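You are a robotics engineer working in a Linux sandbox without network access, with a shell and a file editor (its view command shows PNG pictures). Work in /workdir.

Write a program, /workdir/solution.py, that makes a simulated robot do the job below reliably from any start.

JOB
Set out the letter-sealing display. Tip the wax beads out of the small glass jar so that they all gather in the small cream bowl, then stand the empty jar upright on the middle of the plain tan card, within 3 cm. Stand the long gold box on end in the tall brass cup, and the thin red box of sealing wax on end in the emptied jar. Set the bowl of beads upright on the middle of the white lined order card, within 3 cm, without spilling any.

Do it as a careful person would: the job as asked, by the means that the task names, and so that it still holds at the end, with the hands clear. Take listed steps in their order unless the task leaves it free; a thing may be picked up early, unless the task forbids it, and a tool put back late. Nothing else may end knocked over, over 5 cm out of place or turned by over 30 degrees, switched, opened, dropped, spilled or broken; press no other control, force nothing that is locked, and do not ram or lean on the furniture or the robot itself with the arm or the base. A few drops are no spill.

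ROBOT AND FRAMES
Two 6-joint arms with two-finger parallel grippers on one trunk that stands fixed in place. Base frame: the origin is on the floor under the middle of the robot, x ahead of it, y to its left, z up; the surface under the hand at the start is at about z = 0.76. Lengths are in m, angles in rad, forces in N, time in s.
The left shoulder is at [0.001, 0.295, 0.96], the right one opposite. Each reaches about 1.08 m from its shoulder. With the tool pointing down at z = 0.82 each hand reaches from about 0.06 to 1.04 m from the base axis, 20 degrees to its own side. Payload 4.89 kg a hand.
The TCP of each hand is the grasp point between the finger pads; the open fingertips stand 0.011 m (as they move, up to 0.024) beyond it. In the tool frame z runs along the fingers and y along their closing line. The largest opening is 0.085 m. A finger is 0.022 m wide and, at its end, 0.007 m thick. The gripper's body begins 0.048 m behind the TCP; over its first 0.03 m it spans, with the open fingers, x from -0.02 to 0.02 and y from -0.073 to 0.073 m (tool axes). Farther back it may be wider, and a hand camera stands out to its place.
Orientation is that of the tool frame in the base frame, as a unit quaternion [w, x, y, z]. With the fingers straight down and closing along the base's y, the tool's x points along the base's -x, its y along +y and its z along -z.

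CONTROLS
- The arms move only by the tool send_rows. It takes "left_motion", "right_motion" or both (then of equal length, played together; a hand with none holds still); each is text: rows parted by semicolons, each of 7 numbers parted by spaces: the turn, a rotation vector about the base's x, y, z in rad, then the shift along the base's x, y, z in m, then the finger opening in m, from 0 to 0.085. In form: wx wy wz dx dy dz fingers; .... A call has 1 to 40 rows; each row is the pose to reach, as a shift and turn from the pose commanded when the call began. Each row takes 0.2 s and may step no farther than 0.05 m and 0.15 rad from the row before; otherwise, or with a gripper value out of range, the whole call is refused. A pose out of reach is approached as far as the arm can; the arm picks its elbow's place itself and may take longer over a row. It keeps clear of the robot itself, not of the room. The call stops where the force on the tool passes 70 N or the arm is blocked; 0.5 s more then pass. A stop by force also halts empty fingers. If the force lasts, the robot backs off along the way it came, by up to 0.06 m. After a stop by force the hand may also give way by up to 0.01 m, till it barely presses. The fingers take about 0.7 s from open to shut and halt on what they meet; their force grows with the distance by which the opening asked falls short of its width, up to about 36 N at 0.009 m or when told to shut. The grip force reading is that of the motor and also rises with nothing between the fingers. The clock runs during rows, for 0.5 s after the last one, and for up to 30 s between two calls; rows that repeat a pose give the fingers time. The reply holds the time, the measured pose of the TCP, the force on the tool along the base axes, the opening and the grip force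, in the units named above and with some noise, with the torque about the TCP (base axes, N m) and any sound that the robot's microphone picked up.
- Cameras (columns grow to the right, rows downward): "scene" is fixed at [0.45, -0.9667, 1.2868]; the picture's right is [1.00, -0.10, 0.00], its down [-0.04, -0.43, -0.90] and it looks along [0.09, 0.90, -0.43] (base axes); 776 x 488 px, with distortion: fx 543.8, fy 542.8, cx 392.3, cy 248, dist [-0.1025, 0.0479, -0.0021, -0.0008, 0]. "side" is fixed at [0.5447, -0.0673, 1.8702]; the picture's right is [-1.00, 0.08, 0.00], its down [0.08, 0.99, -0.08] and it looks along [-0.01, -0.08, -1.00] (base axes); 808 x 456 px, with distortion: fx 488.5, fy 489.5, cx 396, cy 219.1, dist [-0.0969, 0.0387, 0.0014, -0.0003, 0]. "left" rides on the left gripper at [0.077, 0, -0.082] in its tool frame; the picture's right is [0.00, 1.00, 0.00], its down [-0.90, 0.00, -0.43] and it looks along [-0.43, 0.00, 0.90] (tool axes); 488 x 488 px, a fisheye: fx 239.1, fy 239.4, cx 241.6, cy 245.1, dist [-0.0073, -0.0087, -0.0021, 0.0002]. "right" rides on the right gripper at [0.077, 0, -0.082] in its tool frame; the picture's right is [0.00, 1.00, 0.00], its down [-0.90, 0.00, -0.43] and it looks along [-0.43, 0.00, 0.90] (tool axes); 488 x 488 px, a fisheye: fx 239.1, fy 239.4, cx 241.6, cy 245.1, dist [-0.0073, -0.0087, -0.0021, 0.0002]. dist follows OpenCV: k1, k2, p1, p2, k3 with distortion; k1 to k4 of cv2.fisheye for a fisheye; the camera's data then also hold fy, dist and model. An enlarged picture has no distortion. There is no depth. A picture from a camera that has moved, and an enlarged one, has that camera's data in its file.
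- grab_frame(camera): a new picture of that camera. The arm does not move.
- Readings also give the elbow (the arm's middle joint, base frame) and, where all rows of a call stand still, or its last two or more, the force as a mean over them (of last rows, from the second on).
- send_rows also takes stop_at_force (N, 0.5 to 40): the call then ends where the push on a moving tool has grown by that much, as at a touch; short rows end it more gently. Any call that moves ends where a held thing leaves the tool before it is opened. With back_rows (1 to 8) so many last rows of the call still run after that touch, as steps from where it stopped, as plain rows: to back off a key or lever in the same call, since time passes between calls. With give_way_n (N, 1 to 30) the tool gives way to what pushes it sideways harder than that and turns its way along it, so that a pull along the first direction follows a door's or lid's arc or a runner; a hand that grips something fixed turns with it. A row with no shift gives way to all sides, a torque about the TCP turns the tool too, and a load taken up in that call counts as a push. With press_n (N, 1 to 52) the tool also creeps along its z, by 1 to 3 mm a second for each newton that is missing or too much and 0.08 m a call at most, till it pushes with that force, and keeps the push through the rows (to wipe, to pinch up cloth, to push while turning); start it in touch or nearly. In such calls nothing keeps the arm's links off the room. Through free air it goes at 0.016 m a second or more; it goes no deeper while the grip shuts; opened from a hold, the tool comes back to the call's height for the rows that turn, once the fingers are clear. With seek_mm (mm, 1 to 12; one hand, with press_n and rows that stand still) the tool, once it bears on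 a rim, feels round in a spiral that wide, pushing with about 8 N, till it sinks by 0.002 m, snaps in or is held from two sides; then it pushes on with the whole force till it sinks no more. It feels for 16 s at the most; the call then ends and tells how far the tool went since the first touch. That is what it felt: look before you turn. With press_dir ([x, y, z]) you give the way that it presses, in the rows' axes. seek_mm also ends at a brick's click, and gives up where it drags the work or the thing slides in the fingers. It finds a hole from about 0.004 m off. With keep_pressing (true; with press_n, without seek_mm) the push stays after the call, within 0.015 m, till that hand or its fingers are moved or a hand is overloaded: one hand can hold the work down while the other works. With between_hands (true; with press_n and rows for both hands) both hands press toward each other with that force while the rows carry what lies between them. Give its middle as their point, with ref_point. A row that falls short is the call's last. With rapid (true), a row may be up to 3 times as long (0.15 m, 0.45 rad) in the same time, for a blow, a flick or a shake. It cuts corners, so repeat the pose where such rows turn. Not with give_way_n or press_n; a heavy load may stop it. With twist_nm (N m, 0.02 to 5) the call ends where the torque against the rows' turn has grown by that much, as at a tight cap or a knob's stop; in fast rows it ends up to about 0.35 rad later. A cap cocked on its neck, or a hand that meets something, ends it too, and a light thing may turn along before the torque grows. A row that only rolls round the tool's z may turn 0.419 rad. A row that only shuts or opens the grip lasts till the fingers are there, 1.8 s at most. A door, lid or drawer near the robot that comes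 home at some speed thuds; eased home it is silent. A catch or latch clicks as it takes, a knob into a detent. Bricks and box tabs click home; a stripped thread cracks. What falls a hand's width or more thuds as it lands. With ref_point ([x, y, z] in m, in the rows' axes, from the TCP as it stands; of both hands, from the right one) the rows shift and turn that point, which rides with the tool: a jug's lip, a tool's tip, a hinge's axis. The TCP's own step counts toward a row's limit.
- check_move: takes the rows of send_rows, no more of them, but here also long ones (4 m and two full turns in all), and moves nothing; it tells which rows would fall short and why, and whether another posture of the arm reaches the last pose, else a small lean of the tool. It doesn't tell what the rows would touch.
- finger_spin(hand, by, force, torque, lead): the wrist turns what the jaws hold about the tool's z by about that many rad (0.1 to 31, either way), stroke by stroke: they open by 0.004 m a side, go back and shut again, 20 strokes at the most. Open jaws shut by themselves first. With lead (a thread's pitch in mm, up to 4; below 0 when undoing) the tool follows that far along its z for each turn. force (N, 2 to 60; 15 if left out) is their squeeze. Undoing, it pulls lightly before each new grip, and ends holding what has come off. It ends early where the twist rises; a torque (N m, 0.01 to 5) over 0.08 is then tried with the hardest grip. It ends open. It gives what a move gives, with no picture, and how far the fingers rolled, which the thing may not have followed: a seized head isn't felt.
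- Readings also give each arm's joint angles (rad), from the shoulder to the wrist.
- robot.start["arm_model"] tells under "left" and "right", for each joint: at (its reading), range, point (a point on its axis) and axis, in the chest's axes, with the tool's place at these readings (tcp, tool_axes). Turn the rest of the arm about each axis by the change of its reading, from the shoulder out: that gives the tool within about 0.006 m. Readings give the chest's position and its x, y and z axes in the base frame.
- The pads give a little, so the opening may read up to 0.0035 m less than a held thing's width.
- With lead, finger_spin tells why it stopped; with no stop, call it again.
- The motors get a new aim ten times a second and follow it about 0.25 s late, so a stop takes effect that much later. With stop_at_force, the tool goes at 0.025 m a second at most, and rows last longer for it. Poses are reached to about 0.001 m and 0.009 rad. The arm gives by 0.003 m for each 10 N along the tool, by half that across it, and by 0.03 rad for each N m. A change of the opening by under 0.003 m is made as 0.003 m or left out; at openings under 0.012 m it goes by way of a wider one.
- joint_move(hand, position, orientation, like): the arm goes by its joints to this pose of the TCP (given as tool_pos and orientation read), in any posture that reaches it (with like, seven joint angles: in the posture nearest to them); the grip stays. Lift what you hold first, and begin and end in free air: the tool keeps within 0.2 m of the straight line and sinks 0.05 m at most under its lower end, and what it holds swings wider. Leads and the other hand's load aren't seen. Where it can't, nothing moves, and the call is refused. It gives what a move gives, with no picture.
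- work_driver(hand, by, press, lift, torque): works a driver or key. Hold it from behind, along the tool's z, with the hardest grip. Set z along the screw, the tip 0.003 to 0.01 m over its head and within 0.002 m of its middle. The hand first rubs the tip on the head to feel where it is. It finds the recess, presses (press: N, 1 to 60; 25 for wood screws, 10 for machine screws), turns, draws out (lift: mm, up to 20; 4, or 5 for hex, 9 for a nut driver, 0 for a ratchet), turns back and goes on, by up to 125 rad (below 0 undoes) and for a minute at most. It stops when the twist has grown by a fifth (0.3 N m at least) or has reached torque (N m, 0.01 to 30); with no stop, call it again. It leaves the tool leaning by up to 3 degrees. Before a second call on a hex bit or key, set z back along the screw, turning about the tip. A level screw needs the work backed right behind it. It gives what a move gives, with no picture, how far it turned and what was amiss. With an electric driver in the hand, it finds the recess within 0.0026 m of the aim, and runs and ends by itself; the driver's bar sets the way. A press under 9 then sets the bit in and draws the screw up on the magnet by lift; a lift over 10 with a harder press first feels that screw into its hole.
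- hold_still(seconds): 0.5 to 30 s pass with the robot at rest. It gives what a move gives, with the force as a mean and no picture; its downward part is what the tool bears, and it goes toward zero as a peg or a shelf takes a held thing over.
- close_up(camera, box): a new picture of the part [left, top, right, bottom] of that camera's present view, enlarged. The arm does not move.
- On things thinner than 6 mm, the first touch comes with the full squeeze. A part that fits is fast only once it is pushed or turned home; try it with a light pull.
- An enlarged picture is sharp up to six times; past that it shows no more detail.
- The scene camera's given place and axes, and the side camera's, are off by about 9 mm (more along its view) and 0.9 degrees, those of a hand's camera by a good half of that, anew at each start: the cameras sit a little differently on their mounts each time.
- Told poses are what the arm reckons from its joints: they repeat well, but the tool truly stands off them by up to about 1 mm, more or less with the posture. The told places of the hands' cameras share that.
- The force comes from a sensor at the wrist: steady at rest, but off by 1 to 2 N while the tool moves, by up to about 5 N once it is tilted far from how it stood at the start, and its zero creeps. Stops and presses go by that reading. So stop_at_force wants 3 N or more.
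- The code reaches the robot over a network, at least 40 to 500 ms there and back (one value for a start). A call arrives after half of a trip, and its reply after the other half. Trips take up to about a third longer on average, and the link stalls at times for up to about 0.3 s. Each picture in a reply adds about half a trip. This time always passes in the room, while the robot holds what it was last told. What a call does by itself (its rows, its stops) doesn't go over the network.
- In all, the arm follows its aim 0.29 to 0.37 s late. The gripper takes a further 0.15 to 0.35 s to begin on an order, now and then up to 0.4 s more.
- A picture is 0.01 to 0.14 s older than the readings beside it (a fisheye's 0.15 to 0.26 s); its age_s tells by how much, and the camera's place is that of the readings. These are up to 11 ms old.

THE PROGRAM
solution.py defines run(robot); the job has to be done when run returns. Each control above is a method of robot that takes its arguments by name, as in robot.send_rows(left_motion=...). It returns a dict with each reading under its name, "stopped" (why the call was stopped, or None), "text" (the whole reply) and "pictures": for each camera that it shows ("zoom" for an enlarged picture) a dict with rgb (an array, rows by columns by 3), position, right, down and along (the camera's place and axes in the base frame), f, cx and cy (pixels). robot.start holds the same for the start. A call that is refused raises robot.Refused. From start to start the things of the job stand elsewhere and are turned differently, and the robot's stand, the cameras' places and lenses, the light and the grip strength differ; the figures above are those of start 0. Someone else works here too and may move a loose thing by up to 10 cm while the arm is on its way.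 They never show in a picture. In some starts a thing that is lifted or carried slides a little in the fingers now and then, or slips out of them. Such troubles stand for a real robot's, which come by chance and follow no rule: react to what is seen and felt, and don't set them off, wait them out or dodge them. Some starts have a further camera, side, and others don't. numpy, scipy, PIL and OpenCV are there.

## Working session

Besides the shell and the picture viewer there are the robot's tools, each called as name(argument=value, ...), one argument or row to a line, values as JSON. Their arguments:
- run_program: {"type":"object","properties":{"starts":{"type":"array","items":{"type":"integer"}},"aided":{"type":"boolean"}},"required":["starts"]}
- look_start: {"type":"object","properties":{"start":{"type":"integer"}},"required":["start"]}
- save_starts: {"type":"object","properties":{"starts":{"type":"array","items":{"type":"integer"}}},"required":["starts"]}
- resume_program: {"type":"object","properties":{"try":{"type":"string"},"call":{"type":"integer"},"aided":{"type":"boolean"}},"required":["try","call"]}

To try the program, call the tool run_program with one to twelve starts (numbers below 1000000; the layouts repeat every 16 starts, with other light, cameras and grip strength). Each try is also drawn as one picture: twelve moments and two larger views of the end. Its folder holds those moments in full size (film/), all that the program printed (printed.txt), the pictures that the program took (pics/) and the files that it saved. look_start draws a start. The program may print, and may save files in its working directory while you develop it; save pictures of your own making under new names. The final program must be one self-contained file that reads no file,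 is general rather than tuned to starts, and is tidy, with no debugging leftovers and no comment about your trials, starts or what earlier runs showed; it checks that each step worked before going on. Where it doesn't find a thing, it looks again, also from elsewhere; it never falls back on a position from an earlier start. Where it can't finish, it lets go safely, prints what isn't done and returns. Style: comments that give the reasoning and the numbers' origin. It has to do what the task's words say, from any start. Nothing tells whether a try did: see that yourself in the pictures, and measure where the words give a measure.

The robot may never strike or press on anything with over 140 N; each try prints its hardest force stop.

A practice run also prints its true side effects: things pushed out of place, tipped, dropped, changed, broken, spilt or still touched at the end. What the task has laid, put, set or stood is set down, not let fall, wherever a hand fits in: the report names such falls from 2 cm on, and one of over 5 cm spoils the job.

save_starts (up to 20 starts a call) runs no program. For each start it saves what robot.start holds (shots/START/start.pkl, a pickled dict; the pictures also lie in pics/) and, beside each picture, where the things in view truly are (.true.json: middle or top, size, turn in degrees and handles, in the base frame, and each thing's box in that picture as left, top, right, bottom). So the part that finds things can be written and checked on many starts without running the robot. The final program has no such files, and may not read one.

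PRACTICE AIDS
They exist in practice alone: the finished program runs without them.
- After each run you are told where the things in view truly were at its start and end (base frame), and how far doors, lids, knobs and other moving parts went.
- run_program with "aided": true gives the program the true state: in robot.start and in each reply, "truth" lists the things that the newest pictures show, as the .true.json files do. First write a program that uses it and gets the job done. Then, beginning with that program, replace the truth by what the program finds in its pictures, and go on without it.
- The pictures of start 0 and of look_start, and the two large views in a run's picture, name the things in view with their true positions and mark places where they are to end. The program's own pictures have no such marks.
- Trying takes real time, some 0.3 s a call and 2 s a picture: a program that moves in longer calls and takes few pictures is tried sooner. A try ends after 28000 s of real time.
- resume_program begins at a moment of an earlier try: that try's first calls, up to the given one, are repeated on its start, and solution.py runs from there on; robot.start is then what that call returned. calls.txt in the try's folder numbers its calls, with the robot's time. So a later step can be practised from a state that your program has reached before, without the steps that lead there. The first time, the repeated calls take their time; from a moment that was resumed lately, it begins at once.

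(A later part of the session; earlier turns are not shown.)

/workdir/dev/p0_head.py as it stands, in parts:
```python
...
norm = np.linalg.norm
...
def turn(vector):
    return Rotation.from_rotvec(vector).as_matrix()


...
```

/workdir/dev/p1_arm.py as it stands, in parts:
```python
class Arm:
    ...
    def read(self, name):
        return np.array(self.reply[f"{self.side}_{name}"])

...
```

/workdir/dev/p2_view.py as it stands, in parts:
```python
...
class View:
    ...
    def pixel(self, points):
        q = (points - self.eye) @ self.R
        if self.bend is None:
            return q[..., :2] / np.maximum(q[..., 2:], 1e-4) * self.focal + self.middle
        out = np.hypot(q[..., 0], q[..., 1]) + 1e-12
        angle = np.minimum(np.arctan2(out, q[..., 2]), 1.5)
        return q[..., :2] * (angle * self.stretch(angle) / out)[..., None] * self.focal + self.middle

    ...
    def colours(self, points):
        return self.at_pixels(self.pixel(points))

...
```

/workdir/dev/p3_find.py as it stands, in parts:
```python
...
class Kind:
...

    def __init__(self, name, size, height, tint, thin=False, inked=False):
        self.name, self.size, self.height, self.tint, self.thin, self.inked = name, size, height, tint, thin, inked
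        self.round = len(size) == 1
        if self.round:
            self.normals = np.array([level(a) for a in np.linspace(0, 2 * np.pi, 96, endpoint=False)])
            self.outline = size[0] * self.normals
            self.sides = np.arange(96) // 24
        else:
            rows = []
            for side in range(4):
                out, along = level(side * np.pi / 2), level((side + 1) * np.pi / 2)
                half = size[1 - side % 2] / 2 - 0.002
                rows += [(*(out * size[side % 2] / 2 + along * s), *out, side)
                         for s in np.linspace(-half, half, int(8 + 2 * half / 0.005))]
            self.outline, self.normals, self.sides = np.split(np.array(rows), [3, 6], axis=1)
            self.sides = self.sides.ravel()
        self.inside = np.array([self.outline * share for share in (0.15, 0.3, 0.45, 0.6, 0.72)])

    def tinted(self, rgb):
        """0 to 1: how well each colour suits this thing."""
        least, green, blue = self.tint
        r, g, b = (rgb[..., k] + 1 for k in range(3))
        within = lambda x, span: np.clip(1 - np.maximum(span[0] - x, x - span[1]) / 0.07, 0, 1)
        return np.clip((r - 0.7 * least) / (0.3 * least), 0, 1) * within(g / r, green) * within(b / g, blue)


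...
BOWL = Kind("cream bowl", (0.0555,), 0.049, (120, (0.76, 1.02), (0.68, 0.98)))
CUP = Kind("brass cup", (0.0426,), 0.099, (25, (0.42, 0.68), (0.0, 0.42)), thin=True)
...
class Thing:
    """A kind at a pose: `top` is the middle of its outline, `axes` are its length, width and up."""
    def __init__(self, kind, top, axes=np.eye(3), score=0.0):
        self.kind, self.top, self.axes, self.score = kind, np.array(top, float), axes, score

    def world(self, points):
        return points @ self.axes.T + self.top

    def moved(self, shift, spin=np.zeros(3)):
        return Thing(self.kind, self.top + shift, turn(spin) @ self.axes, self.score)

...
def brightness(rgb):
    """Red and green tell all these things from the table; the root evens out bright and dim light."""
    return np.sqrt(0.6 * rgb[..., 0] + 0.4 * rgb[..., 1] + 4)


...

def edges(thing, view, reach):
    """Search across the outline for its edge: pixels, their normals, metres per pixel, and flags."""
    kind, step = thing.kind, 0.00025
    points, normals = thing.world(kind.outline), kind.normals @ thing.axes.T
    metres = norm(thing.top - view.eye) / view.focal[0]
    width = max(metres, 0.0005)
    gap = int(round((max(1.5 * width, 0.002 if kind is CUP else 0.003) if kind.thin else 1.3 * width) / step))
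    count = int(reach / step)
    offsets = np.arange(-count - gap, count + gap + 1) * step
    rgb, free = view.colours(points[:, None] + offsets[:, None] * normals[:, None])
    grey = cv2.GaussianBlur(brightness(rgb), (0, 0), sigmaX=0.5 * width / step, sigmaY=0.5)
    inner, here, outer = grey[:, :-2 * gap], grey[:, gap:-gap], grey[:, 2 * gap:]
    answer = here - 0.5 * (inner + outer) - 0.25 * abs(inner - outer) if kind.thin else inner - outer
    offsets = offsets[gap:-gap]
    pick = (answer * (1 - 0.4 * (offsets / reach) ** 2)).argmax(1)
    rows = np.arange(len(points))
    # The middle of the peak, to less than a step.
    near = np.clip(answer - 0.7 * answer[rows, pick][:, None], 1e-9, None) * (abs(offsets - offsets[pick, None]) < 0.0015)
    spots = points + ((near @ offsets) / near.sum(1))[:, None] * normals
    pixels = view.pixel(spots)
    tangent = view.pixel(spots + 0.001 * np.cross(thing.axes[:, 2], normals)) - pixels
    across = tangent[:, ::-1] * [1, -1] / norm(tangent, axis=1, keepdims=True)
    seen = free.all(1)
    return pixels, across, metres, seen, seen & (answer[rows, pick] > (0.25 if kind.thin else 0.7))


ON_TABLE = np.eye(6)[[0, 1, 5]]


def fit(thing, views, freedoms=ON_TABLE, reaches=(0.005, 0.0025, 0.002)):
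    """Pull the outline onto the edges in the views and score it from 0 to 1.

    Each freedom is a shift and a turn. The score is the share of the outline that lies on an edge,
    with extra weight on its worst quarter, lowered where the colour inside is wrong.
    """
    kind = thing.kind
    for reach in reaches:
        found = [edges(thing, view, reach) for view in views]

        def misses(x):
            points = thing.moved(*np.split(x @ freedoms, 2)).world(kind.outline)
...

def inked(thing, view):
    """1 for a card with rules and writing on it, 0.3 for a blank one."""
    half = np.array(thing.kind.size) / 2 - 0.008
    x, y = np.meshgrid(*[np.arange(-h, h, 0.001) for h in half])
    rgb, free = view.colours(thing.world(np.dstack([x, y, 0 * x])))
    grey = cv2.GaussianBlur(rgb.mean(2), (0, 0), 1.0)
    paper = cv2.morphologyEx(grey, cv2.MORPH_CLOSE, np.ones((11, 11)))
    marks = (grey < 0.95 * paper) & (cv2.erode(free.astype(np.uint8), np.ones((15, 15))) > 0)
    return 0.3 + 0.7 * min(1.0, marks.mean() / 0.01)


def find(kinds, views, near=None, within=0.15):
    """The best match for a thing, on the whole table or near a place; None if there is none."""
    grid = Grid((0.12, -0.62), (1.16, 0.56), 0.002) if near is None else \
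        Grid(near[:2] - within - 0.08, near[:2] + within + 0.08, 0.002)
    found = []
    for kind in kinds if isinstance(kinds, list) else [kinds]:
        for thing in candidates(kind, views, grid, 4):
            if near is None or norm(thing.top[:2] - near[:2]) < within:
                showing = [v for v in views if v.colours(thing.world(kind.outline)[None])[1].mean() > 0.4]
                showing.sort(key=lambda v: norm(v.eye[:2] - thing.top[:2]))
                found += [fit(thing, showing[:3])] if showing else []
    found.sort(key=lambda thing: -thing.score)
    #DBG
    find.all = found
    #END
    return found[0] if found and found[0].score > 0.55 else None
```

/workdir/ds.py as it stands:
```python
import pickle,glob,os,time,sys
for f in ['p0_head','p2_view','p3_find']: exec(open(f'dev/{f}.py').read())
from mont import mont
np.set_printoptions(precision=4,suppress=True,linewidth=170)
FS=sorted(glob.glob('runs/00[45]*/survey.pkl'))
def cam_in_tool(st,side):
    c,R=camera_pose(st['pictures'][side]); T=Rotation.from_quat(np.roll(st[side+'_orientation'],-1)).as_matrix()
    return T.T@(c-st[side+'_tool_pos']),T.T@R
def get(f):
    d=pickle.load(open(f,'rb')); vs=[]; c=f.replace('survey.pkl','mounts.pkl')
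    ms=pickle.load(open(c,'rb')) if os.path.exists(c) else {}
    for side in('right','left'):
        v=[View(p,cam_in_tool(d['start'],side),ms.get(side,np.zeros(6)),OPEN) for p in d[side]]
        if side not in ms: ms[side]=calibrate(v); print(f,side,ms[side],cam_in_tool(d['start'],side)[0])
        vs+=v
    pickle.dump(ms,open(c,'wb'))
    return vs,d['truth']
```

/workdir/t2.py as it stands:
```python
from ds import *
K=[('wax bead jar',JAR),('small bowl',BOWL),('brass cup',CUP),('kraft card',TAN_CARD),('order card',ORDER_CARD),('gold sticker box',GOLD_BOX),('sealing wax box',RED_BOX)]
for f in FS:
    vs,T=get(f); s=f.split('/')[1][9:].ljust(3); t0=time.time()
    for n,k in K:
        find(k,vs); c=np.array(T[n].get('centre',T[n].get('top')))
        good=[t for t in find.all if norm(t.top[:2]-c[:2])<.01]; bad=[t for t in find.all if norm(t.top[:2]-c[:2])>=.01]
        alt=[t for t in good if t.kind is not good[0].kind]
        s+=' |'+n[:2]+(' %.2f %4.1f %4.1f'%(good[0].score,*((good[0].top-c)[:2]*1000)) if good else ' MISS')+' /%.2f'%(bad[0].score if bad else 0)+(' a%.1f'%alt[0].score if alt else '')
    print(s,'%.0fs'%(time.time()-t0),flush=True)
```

View /workdir/v/a.png

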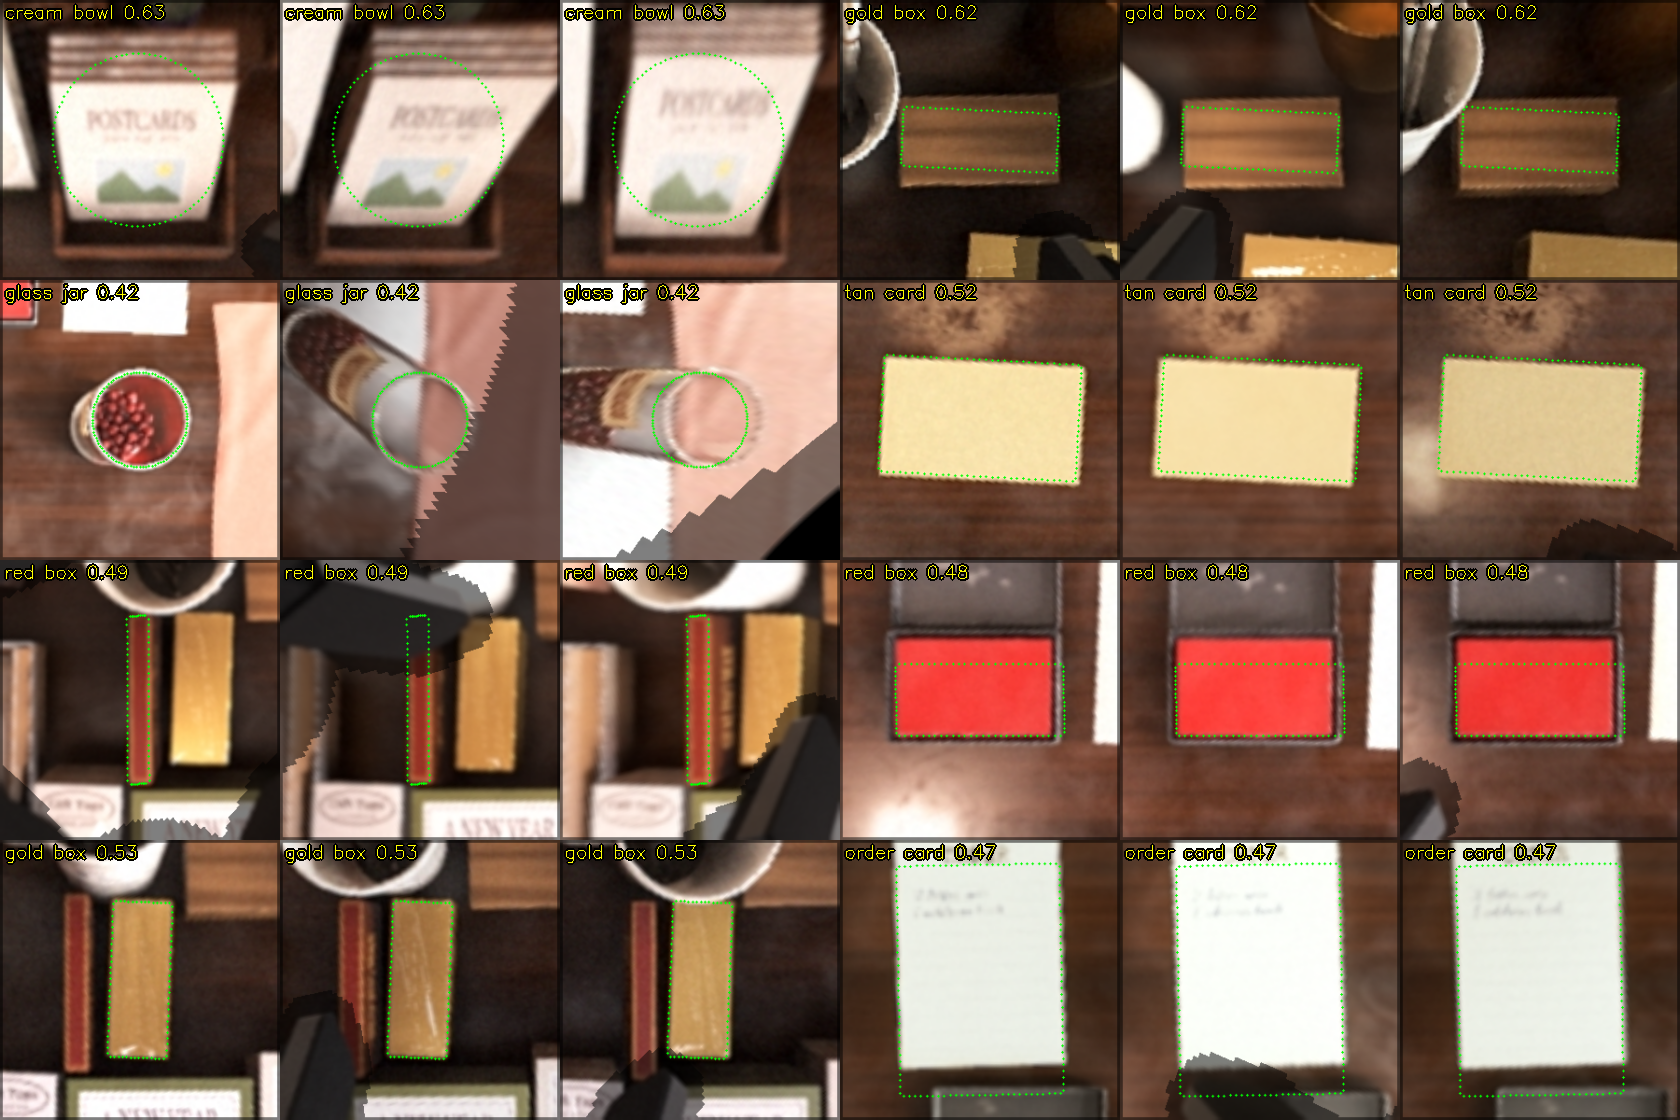

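```bash
cd /workdir; python3 - <<'E'
s=open('dev/p3_find.py').read()
s=s.replace('''    def __init__(self, name, size, height, tint, thin=False, inked=False):''','''    def __init__(self, name, size, height, tint, thin=False, inked=False):''')
s=s.replace('''        self.inside = np.array([self.outline * share for share in (0.15, 0.3, 0.45, 0.6, 0.72)])
''','''        # A vessel's colour is read near its rim, clear of what it may hold.
        shares = (0.78, 0.84, 0.9) if self.round else (0.15, 0.3, 0.45, 0.6, 0.72)
        self.inside = np.array([self.outline * share for share in shares])
''')
a=s.index('def edges('); b=s.index('def inked(')
s=s[:a]+'''def edges(thing, view, reach):
    """Search across the outline for its edge: its pixels and normals, and where it is in view and clear."""
    kind, step = thing.kind, 0.00025
    points, normals = thing.world(kind.outline), kind.normals @ thing.axes.T
    width = max(norm(thing.top - view.eye) / view.focal[0], 0.0005)
    gap = int(round((max(1.5 * width, 0.002 if kind is CUP else 0.003) if kind.thin else 1.3 * width) / step))
    count = int(reach / step)
    offsets = np.arange(-count - gap, count + gap + 1) * step
    rgb, free = view.colours(points[:, None] + offsets[:, None] * normals[:, None])
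    grey = cv2.GaussianBlur(brightness(rgb), (0, 0), sigmaX=0.5 * width / step, sigmaY=0.5)
    inner, here, outer = grey[:, :-2 * gap], grey[:, gap:-gap], grey[:, 2 * gap:]
    answer = here - 0.5 * (inner + outer) - 0.25 * abs(inner - outer) if kind.thin else inner - outer
    offsets = offsets[gap:-gap]
    pick = (answer * (1 - 0.4 * (offsets / reach) ** 2)).argmax(1)
    peak = answer[np.arange(len(points)), pick]
    # The middle of the peak, to less than a step.
    near = np.clip(answer - 0.7 * peak[:, None], 1e-9, None) * (abs(offsets - offsets[pick, None]) < 0.0015)
    spots = points + ((near @ offsets) / near.sum(1))[:, None] * normals
    pixels = view.pixel(spots)
    tangent = view.pixel(spots + 0.001 * np.cross(thing.axes[:, 2], normals)) - pixels
    across = tangent[:, ::-1] * [1, -1] / norm(tangent, axis=1, keepdims=True)
    seen = free.all(1)
    return pixels, across, seen, seen & (peak > (0.15 if kind.thin else 0.6))


ON_TABLE = np.eye(6)[[0, 1, 5]]


def fit(thing, view, freedoms=ON_TABLE, reaches=(0.005, 0.0025, 0.002)):
    """Pull the outline onto the edges in a view and score it from 0 to 1.

    Each freedom is a shift and a turn. The score is the share of the outline that lies on an edge,
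    with extra weight on its worst quarter, lowered where the colours in and around it are wrong.
    """
    kind = thing.kind
    metres = norm(thing.top - view.eye) / view.focal[0]
    stiff = np.where(norm(freedoms[:, 3:], axis=1) > 0, 2.0, 30.0)
    for reach in reaches:
        pixels, across, seen, sharp = edges(thing, view, reach)
        if sharp.sum() < 12:
            return Thing(kind, thing.top, thing.axes)

        def misses(x):
            points = thing.moved(*np.split(x @ freedoms, 2)).world(kind.outline)
            return ((view.pixel(points) - pixels) * across).sum(1) * metres

        x = least_squares(lambda x: np.concatenate([misses(x)[sharp] / 0.0005, x * stiff]), np.zeros(len(freedoms)),
                          loss="cauchy", f_scale=reach / 0.002, x_scale=1 / stiff).x
        # Bright things bloom by about a pixel; the bowl is hand-made and a millimetre out of round.
        hit = sharp & (abs(misses(x)) < 0.0008 + 0.6 * metres + (0.001 if kind is BOWL else 0))
        thing = thing.moved(*np.split(x @ freedoms, 2))
    quarters = [kind.sides == k for k in range(4) if seen[kind.sides == k].sum() >= 4]
    shares = [hit[quarter].sum() / seen[quarter].sum() for quarter in quarters]
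    inside, free = view.colours(thing.world(kind.inside))
    if len(shares) < 3 or free.sum() < 20:
        return Thing(kind, thing.top, thing.axes)
    thing.score = (0.6 * np.mean(shares) + 0.4 * min(shares)) * (0.7 + 0.1 * (len(shares) - 1))
    thing.score *= min(1.0, 0.4 + seen.mean()) * (0.2 + 0.8 * min(1.0, kind.tinted(inside)[free].mean() / 0.6))
    if not kind.thin:
        # Where the same colour goes on beyond the outline, this is part of something larger.
        beyond = view.colours(thing.world(kind.outline + 0.005 * kind.normals)[None])[0][0]
        alike = norm(beyond / np.median(inside[free], axis=0).clip(20) - 1, axis=1) < 0.35
        thing.score *= 1 - 0.8 * max(0.0, (alike & seen).sum() / seen.sum() - 0.1)
    thing.score *= inked(thing, view) if kind.inked else 1.0
    return thing


'''+s[b:]
s=s.replace("found += [fit(thing, showing[:3])] if showing else []","found += [fit(thing, view) for view in showing[:3]]")
s=s.replace("found[0].score > 0.55","found[0].score > SURE").replace("ON_TABLE = np.eye(6)[[0, 1, 5]]\n","ON_TABLE = np.eye(6)[[0, 1, 5]]\nSURE = 0.6\n")
open('dev/p3_find.py','w').write(s)
E
python3 t2.py
```

```text
0   |wa 1.00 -1.1  0.5 /0.48 |sm 1.00  0.0  1.8 /0.52 |br 0.93 -0.3 -1.5 /0.16 |kr 1.00 -1.7  0.5 /0.45 |or 1.00  0.0  0.7 /0.53 |go 1.00 -1.7  0.0 /0.47 a0.6 |se 1.00 -0.8  0.3 /0.41 16s
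2   |wa 1.00 -1.3 -0.8 /0.40 |sm 1.00  0.0 -0.7 /0.54 |br 0.93 -0.5 -1.6 /0.15 |kr 1.00 -0.2 -0.8 /0.45 |or 1.00 -0.2 -0.3 /0.53 |go 1.00 -0.4 -1.3 /0.71 a0.4 |se 1.00  0.5  0.1 /0.54 17s
3   |wa 1.00 -0.2 -0.1 /0.43 |sm 1.00  0.4 -1.1 /0.53 |br 0.76  0.9 -0.6 /0.22 |kr 1.00  0.6 -0.4 /0.49 |or 1.00  0.4  0.5 /0.48 |go 1.00  0.3 -0.8 /0.71 a0.4 |se 1.00 -0.8 -0.6 /0.48 16s
10  |wa 1.00 -0.6  0.1 /0.43 |sm 1.00 -1.5  0.9 /0.59 |br 0.91 -0.0  0.3 /0.15 |kr 1.00 -0.7 -0.1 /0.47 |or 1.00 -1.6  0.4 /0.55 |go 1.00 -0.3 -1.2 /0.28 a0.7 |se 1.00 -0.5  0.3 /0.48 16s
11  |wa 1.00 -2.2  0.2 /0.66 |sm 1.00 -0.4 -2.5 /0.62 |br 0.98  0.5  1.8 /0.16 |kr 1.00 -0.6 -1.8 /0.50 |or 1.00 -0.7  1.5 /0.45 |go 1.00 -1.8  1.7 /0.76 a0.6 |se 1.00  0.4 -2.2 /0.43 15s
13  |wa 1.00 -0.5  0.2 /0.39 |sm 1.00 -0.2  1.3 /0.69 |br 0.92 -1.0  0.0 /0.14 |kr 1.00  0.2  0.1 /0.42 |or 1.00 -0.3  0.8 /0.50 |go 1.00  0.1 -0.8 /0.39 a0.4 |se 1.00 -0.4 -0.1 /0.82 15s
14  |wa 1.00 -1.1  1.8 /0.29 |sm 1.00  1.9 -1.0 /0.66 |br 0.95 -0.5  2.7 /0.14 |kr 1.00 -0.3 -0.6 /0.43 |or 1.00 -1.2  1.3 /0.56 |go 1.00  0.0 -0.5 /0.62 a0.5 |se 0.90  0.6 -0.4 /0.42 15s
15  |wa 1.00 -1.7 -0.8 /0.52 |sm 1.00  0.4 -0.5 /0.62 |br 0.86 -0.9 -0.0 /0.13 |kr 1.00 -0.5  1.1 /0.43 |or 1.00 -0.9 -0.7 /0.53 |go 1.00 -1.5 -0.0 /0.47 a0.4 |se 1.00 -0.1  0.7 /0.40 15s
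17  |wa 1.00 -0.5  0.3 /0.66 |sm 1.00  1.2  1.1 /0.58 |br 0.93 -0.1  0.6 /0.16 |kr 1.00  1.2  0.1 /0.46 |or 1.00 -0.0  0.4 /0.56 |go 1.00  0.8 -0.4 /0.44 a0.4 |se 1.00  0.7  0.3 /0.74 15s
4   |wa 1.00 -1.7  0.3 /0.60 |sm 1.00 -0.0 -0.3 /0.61 |br 0.95  0.5  0.8 /0.15 |kr 1.00 -0.1  0.1 /0.43 |or 1.00 -0.4  0.8 /0.58 |go 1.00 -1.5 -1.0 /0.48 a0.5 |se 1.00 -1.3  0.3 /0.82 15s
5   |wa 1.00 -2.2  1.1 /0.43 |sm 1.00 -0.2 -1.0 /0.52 |br 0.95 -0.3 -0.2 /0.13 |kr 1.00 -0.9 -0.4 /0.45 |or 1.00 -1.3 -1.3 /0.29 |go 1.00 -2.8 -0.6 /0.37 a0.4 |se 0.89 -2.0 -0.7 /0.40 16s
6   |wa 1.00 -1.4  0.0 /0.43 |sm 1.00  1.7 -1.2 /0.60 |br 0.95  0.9  0.4 /0.13 |kr 1.00  0.4 -1.3 /0.48 |or 1.00 -1.3 -0.4 /0.48 |go 1.00  0.5 -0.0 /0.71 a0.5 |se 0.92 -0.4 -1.5 /0.40 16s
7   |wa 1.00 -1.8 -0.6 /0.40 |sm 1.00  0.5 -0.1 /0.70 |br 0.86 -0.4 -0.5 /0.16 |kr 1.00 -0.4 -0.5 /0.47 |or 1.00 -1.9 -2.5 /0.38 |go 1.00 -0.5  0.6 /0.47 a0.5 |se 0.94 -0.6 -0.3 /0.65 15s
9   |wa 1.00 -1.5  1.1 /0.49 |sm 1.00 -0.3  1.3 /0.55 |br 0.90  2.3  1.8 /0.14 |kr 1.00  0.1 -0.7 /0.44 |or 1.00  0.6 -0.2 /0.34 |go 1.00 -1.4 -0.4 /0.69 a0.4 |se 1.00 -1.2 -0.2 /0.42 15s
```

```bash
cd /workdir && ls -la . dev && cat dev/p0_head.py dev/p1_arm.py
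```

```text
.:
total 88
drwxr-xr-x  8 agent agent 4096 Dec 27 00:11 .
drwxr-xr-x 22 root  root  4096 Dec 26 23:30 ..
-rw-r--r--  1 agent agent 2487 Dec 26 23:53 cal_test.py
-rw-r--r--  1 agent agent 1858 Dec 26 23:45 camlib.py
drwxr-xr-x  2 agent agent 4096 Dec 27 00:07 dev
-rw-r--r--  1 agent agent  881 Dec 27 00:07 ds.py
-rw-r--r--  1 agent agent 1778 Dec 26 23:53 m1.py
-rw-r--r--  1 agent agent 1141 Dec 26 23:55 m2.py
-rw-r--r--  1 agent agent 1497 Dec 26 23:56 m3.py
-rw-r--r--  1 agent agent  514 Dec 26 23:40 mont.py
drwxr-xr-x  2 agent agent 4096 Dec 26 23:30 pics
drwxr-xr-x 18 agent agent 4096 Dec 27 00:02 runs
drwxr-xr-x 18 agent agent 4096 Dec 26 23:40 shots
-rw-r--r--  1 agent agent 7975 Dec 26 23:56 solution.py
drwxr-xr-x  3 agent agent 4096 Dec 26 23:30 start0
-rw-r--r--  1 agent agent 1309 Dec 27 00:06 t1.py
-rw-r--r--  1 agent agent  766 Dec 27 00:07 t2.py
-rw-r--r--  1 agent agent  841 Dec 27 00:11 t3.py
-rw-r--r--  1 agent agent  997 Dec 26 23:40 truth.py
drwxr-xr-x  2 agent agent 4096 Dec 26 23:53 v

dev:
total 64
drwxr-xr-x 2 agent agent  4096 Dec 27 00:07 .
drwxr-xr-x 8 agent agent  4096 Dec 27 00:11 ..
-rw-r--r-- 1 agent agent  2009 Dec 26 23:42 base0.py
-rw-r--r-- 1 agent agent  1255 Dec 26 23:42 e1.py
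-rw-r--r-- 1 agent agent  2159 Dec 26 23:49 e2.py
-rw-r--r-- 1 agent agent  1083 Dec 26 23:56 e3.py
-rw-r--r-- 1 agent agent  1009 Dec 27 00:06 p0_head.py
-rw-r--r-- 1 agent agent  5919 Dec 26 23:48 p1_arm.py
-rw-r--r-- 1 agent agent  9841 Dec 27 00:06 p2_view.py
-rw-r--r-- 1 agent agent 12294 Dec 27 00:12 p3_find.py
from itertools import combinations

import numpy as np
import cv2
from scipy.ndimage import map_coordinates
from scipy.optimize import least_squares, minimize
from scipy.spatial.transform import Rotation

TABLE = 0.76
UP = np.array([0.0, 0.0, 1.0])
OPEN = 0.085
rad = np.radians
norm = np.linalg.norm


class Trouble(Exception):
    """A step did not work out; the message says what was seen or felt."""


def turn(vector):
    return Rotation.from_rotvec(vector).as_matrix()


def turn_of(matrix):
    return Rotation.from_matrix(matrix).as_rotvec()


def level(heading):
    return np.array([np.cos(heading), np.sin(heading), 0.0])


def wrap(angle):
    return (angle + np.pi) % (2 * np.pi) - np.pi


def leaning(heading, lean, camera_up):
    """Tool axes with a level closing line and fingers `lean` off plumb, toward `heading`."""
    z = np.sin(lean) * level(heading) - np.cos(lean) * UP
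    y = level(heading + np.pi / 2) * (-1 if camera_up else 1)
    return np.column_stack([np.cross(y, z), y, z])


class Arm:
    """Kinematics and motion of one arm. The left arm is the mirror image of the right one."""

    def __init__(self, robot, side):
        self.robot, self.side = robot, side
        self.mirror = np.array([1.0, 1.0 if side == "right" else -1.0, 1.0])
        model = robot.start["arm_model"][side]
        point, axis = np.array(model["point"]), np.array(model["axis"])
        across = lambda v: norm(v - (v @ axis[1]) * axis[1])
        self.base = (point[0] + robot.start["chest position"]) * self.mirror
        self.upper, self.fore = across(point[3] - point[1]), across(point[4] - point[3])
        self.offset = abs((point[5] - point[0]) @ axis[1])
        self.wrist = abs((point[6] - point[5]) @ axis[5])
        self.hand = abs((model["tcp"] - point[5]) @ axis[6])
        self.limits = np.delete(np.array(model["range"]), 2, 0)
        self.reply = robot.start
        self.p, self.R = self.measured()
        self.opening = min(OPEN, self.read("width"))
        self.mount = np.zeros(6)

    def read(self, name):
        return np.array(self.reply[f"{self.side}_{name}"])

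    def measured(self):
        return self.read("tool_pos"), Rotation.from_quat(np.roll(self.read("orientation"), -1)).as_matrix()

    def solve(self, p, R):
        """Joint angles (elbow up, wrist as at the start) and the arm's joints' places, or None."""
        x, z = R[:, 0] * self.mirror, R[:, 2] * self.mirror
        w = p * self.mirror - self.hand * z - self.base
        out = np.hypot(w[0], w[1])
        if out < self.offset + 0.02:
            return None
        pan = np.arctan2(w[1], w[0]) - np.arcsin(self.offset / out)
        u, n = level(pan), level(pan + np.pi / 2)
        e = np.cross(z, n)
        e /= norm(e) + 1e-12
        v = w - self.wrist * e
        bend = ((v @ u) ** 2 + v[2] ** 2 - self.upper ** 2 - self.fore ** 2) / (2 * self.upper * self.fore)
        if abs(bend) > 1:
            return None
        elbow = np.arccos(bend)
        lift = np.arctan2(v @ u, v[2]) - np.arctan2(self.fore * np.sin(elbow), self.upper + self.fore * bend)
        q = np.array([pan, lift, elbow, lift + elbow - np.arctan2(-e[2], e @ u),
                      np.arccos(np.clip(z @ n, -1, 1)), np.arctan2(x @ np.cross(e, z), -x @ e)])
        joints = [self.upper * (np.sin(lift) * u + np.cos(lift) * UP), v - self.offset * n, v, w]
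        return q, (np.array(joints) + self.base) * self.mirror

    def axes_at(self, q):
        """The tool's axes at these joint angles."""
        u, n = level(q[0]), level(q[0] + np.pi / 2)
        pitch = q[1] + q[2] - q[3]
        e = np.cos(pitch) * u - np.sin(pitch) * UP
        z = np.sin(q[4]) * np.cross(n, e) + np.cos(q[4]) * n
        x = (np.sin(q[5]) * np.cross(e, z) - np.cos(q[5]) * e) * self.mirror
        z = z * self.mirror
        return np.column_stack([x, np.cross(z, x), z])

    def slack(self, p, R):
        """Least angle left before a joint's limit, a stretched elbow or a flat wrist; < 0: out of reach."""
        found = self.solve(p, R)
        if found is None:
            return -1.0
        q = found[0]
        return min(np.min(q - self.limits[:, 0]), np.min(self.limits[:, 1] - q), q[2] - 0.2,
                   np.pi / 2 - abs(q[4] - np.pi / 2) - 0.25)

    def play(self, poses, **options):
        """Send poses as rows; returns why the robot stopped, or None."""
        for first in range(0, len(poses), 40):
            part = poses[first:first + 40]
            rows = [[*turn_of(R @ self.R.T), *(p - self.p), self.opening] for p, R in part]
            text = ";".join(" ".join(f"{v:.5f}" for v in row) for row in rows)
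            self.reply = self.robot.send_rows(**{self.side + "_motion": text}, **options)
            self.p, self.R = part[-1]
            p, R = self.measured()
            astray = norm(p - self.p) > 0.006 or norm(turn_of(R @ self.R.T)) > 0.04
            if self.reply["stopped"] or astray:
                self.p, self.R = p, R
                return self.reply["stopped"] or "the arm fell short"
        return None

    def follow(self, path, speed=0.2, spin=0.6, **options):
        """Follow a fine list of poses at up to `speed` m/s and `spin` rad/s, easing in and out."""
        path = [(self.p, self.R)] + list(path)
        legs = [max(norm(b[0] - a[0]) / speed, norm(turn_of(b[1] @ a[1].T)) / spin, 1e-6)
                for a, b in zip(path, path[1:])]
        clock = np.concatenate([[0], np.cumsum(legs)])
        count = int(np.ceil(clock[-1] / 0.2)) + (2 if clock[-1] > 0.3 else 0)
        index = np.arange(count)
        pace = np.minimum(np.minimum(index + 1, count - index), 3).astype(float)
        poses = []
        for t in np.cumsum(pace) / pace.sum() * clock[-1]:
            k = min(np.searchsorted(clock, t) - 1, len(legs) - 1)
            (p0, R0), (p1, R1), s = path[k], path[k + 1], (t - clock[k]) / legs[k]
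            poses.append((p0 + s * (p1 - p0), turn(s * turn_of(R1 @ R0.T)) @ R0))
        return self.play(poses, **options)

    def swing_path(self, start, end):
        """A straight line on which the wrist turns joint by joint, so that it stays inside its limits."""
        qa, qb = self.solve(*start)[0], self.solve(*end)[0]
        return [(start[0] + s * (end[0] - start[0]), self.axes_at(qa + s * (qb - qa)))
                for s in np.linspace(0, 1, 17)[1:]]

    def swing(self, p, R, **options):
        return self.follow(self.swing_path((self.p, self.R), (np.asarray(p, float), R)), **options)

    def line(self, p, R=None, **options):
        return self.follow([(np.asarray(p, float), self.R if R is None else R)], **options)

    def fingers(self, opening):
        self.opening = float(np.clip(opening, 0, OPEN))
        self.play([(self.p, self.R)] * 2)
        return float(self.read("width"))

    def rest(self, seconds=0.5):
        self.reply = self.robot.hold_still(seconds=seconds)
        return self.read("wrist_force")
```

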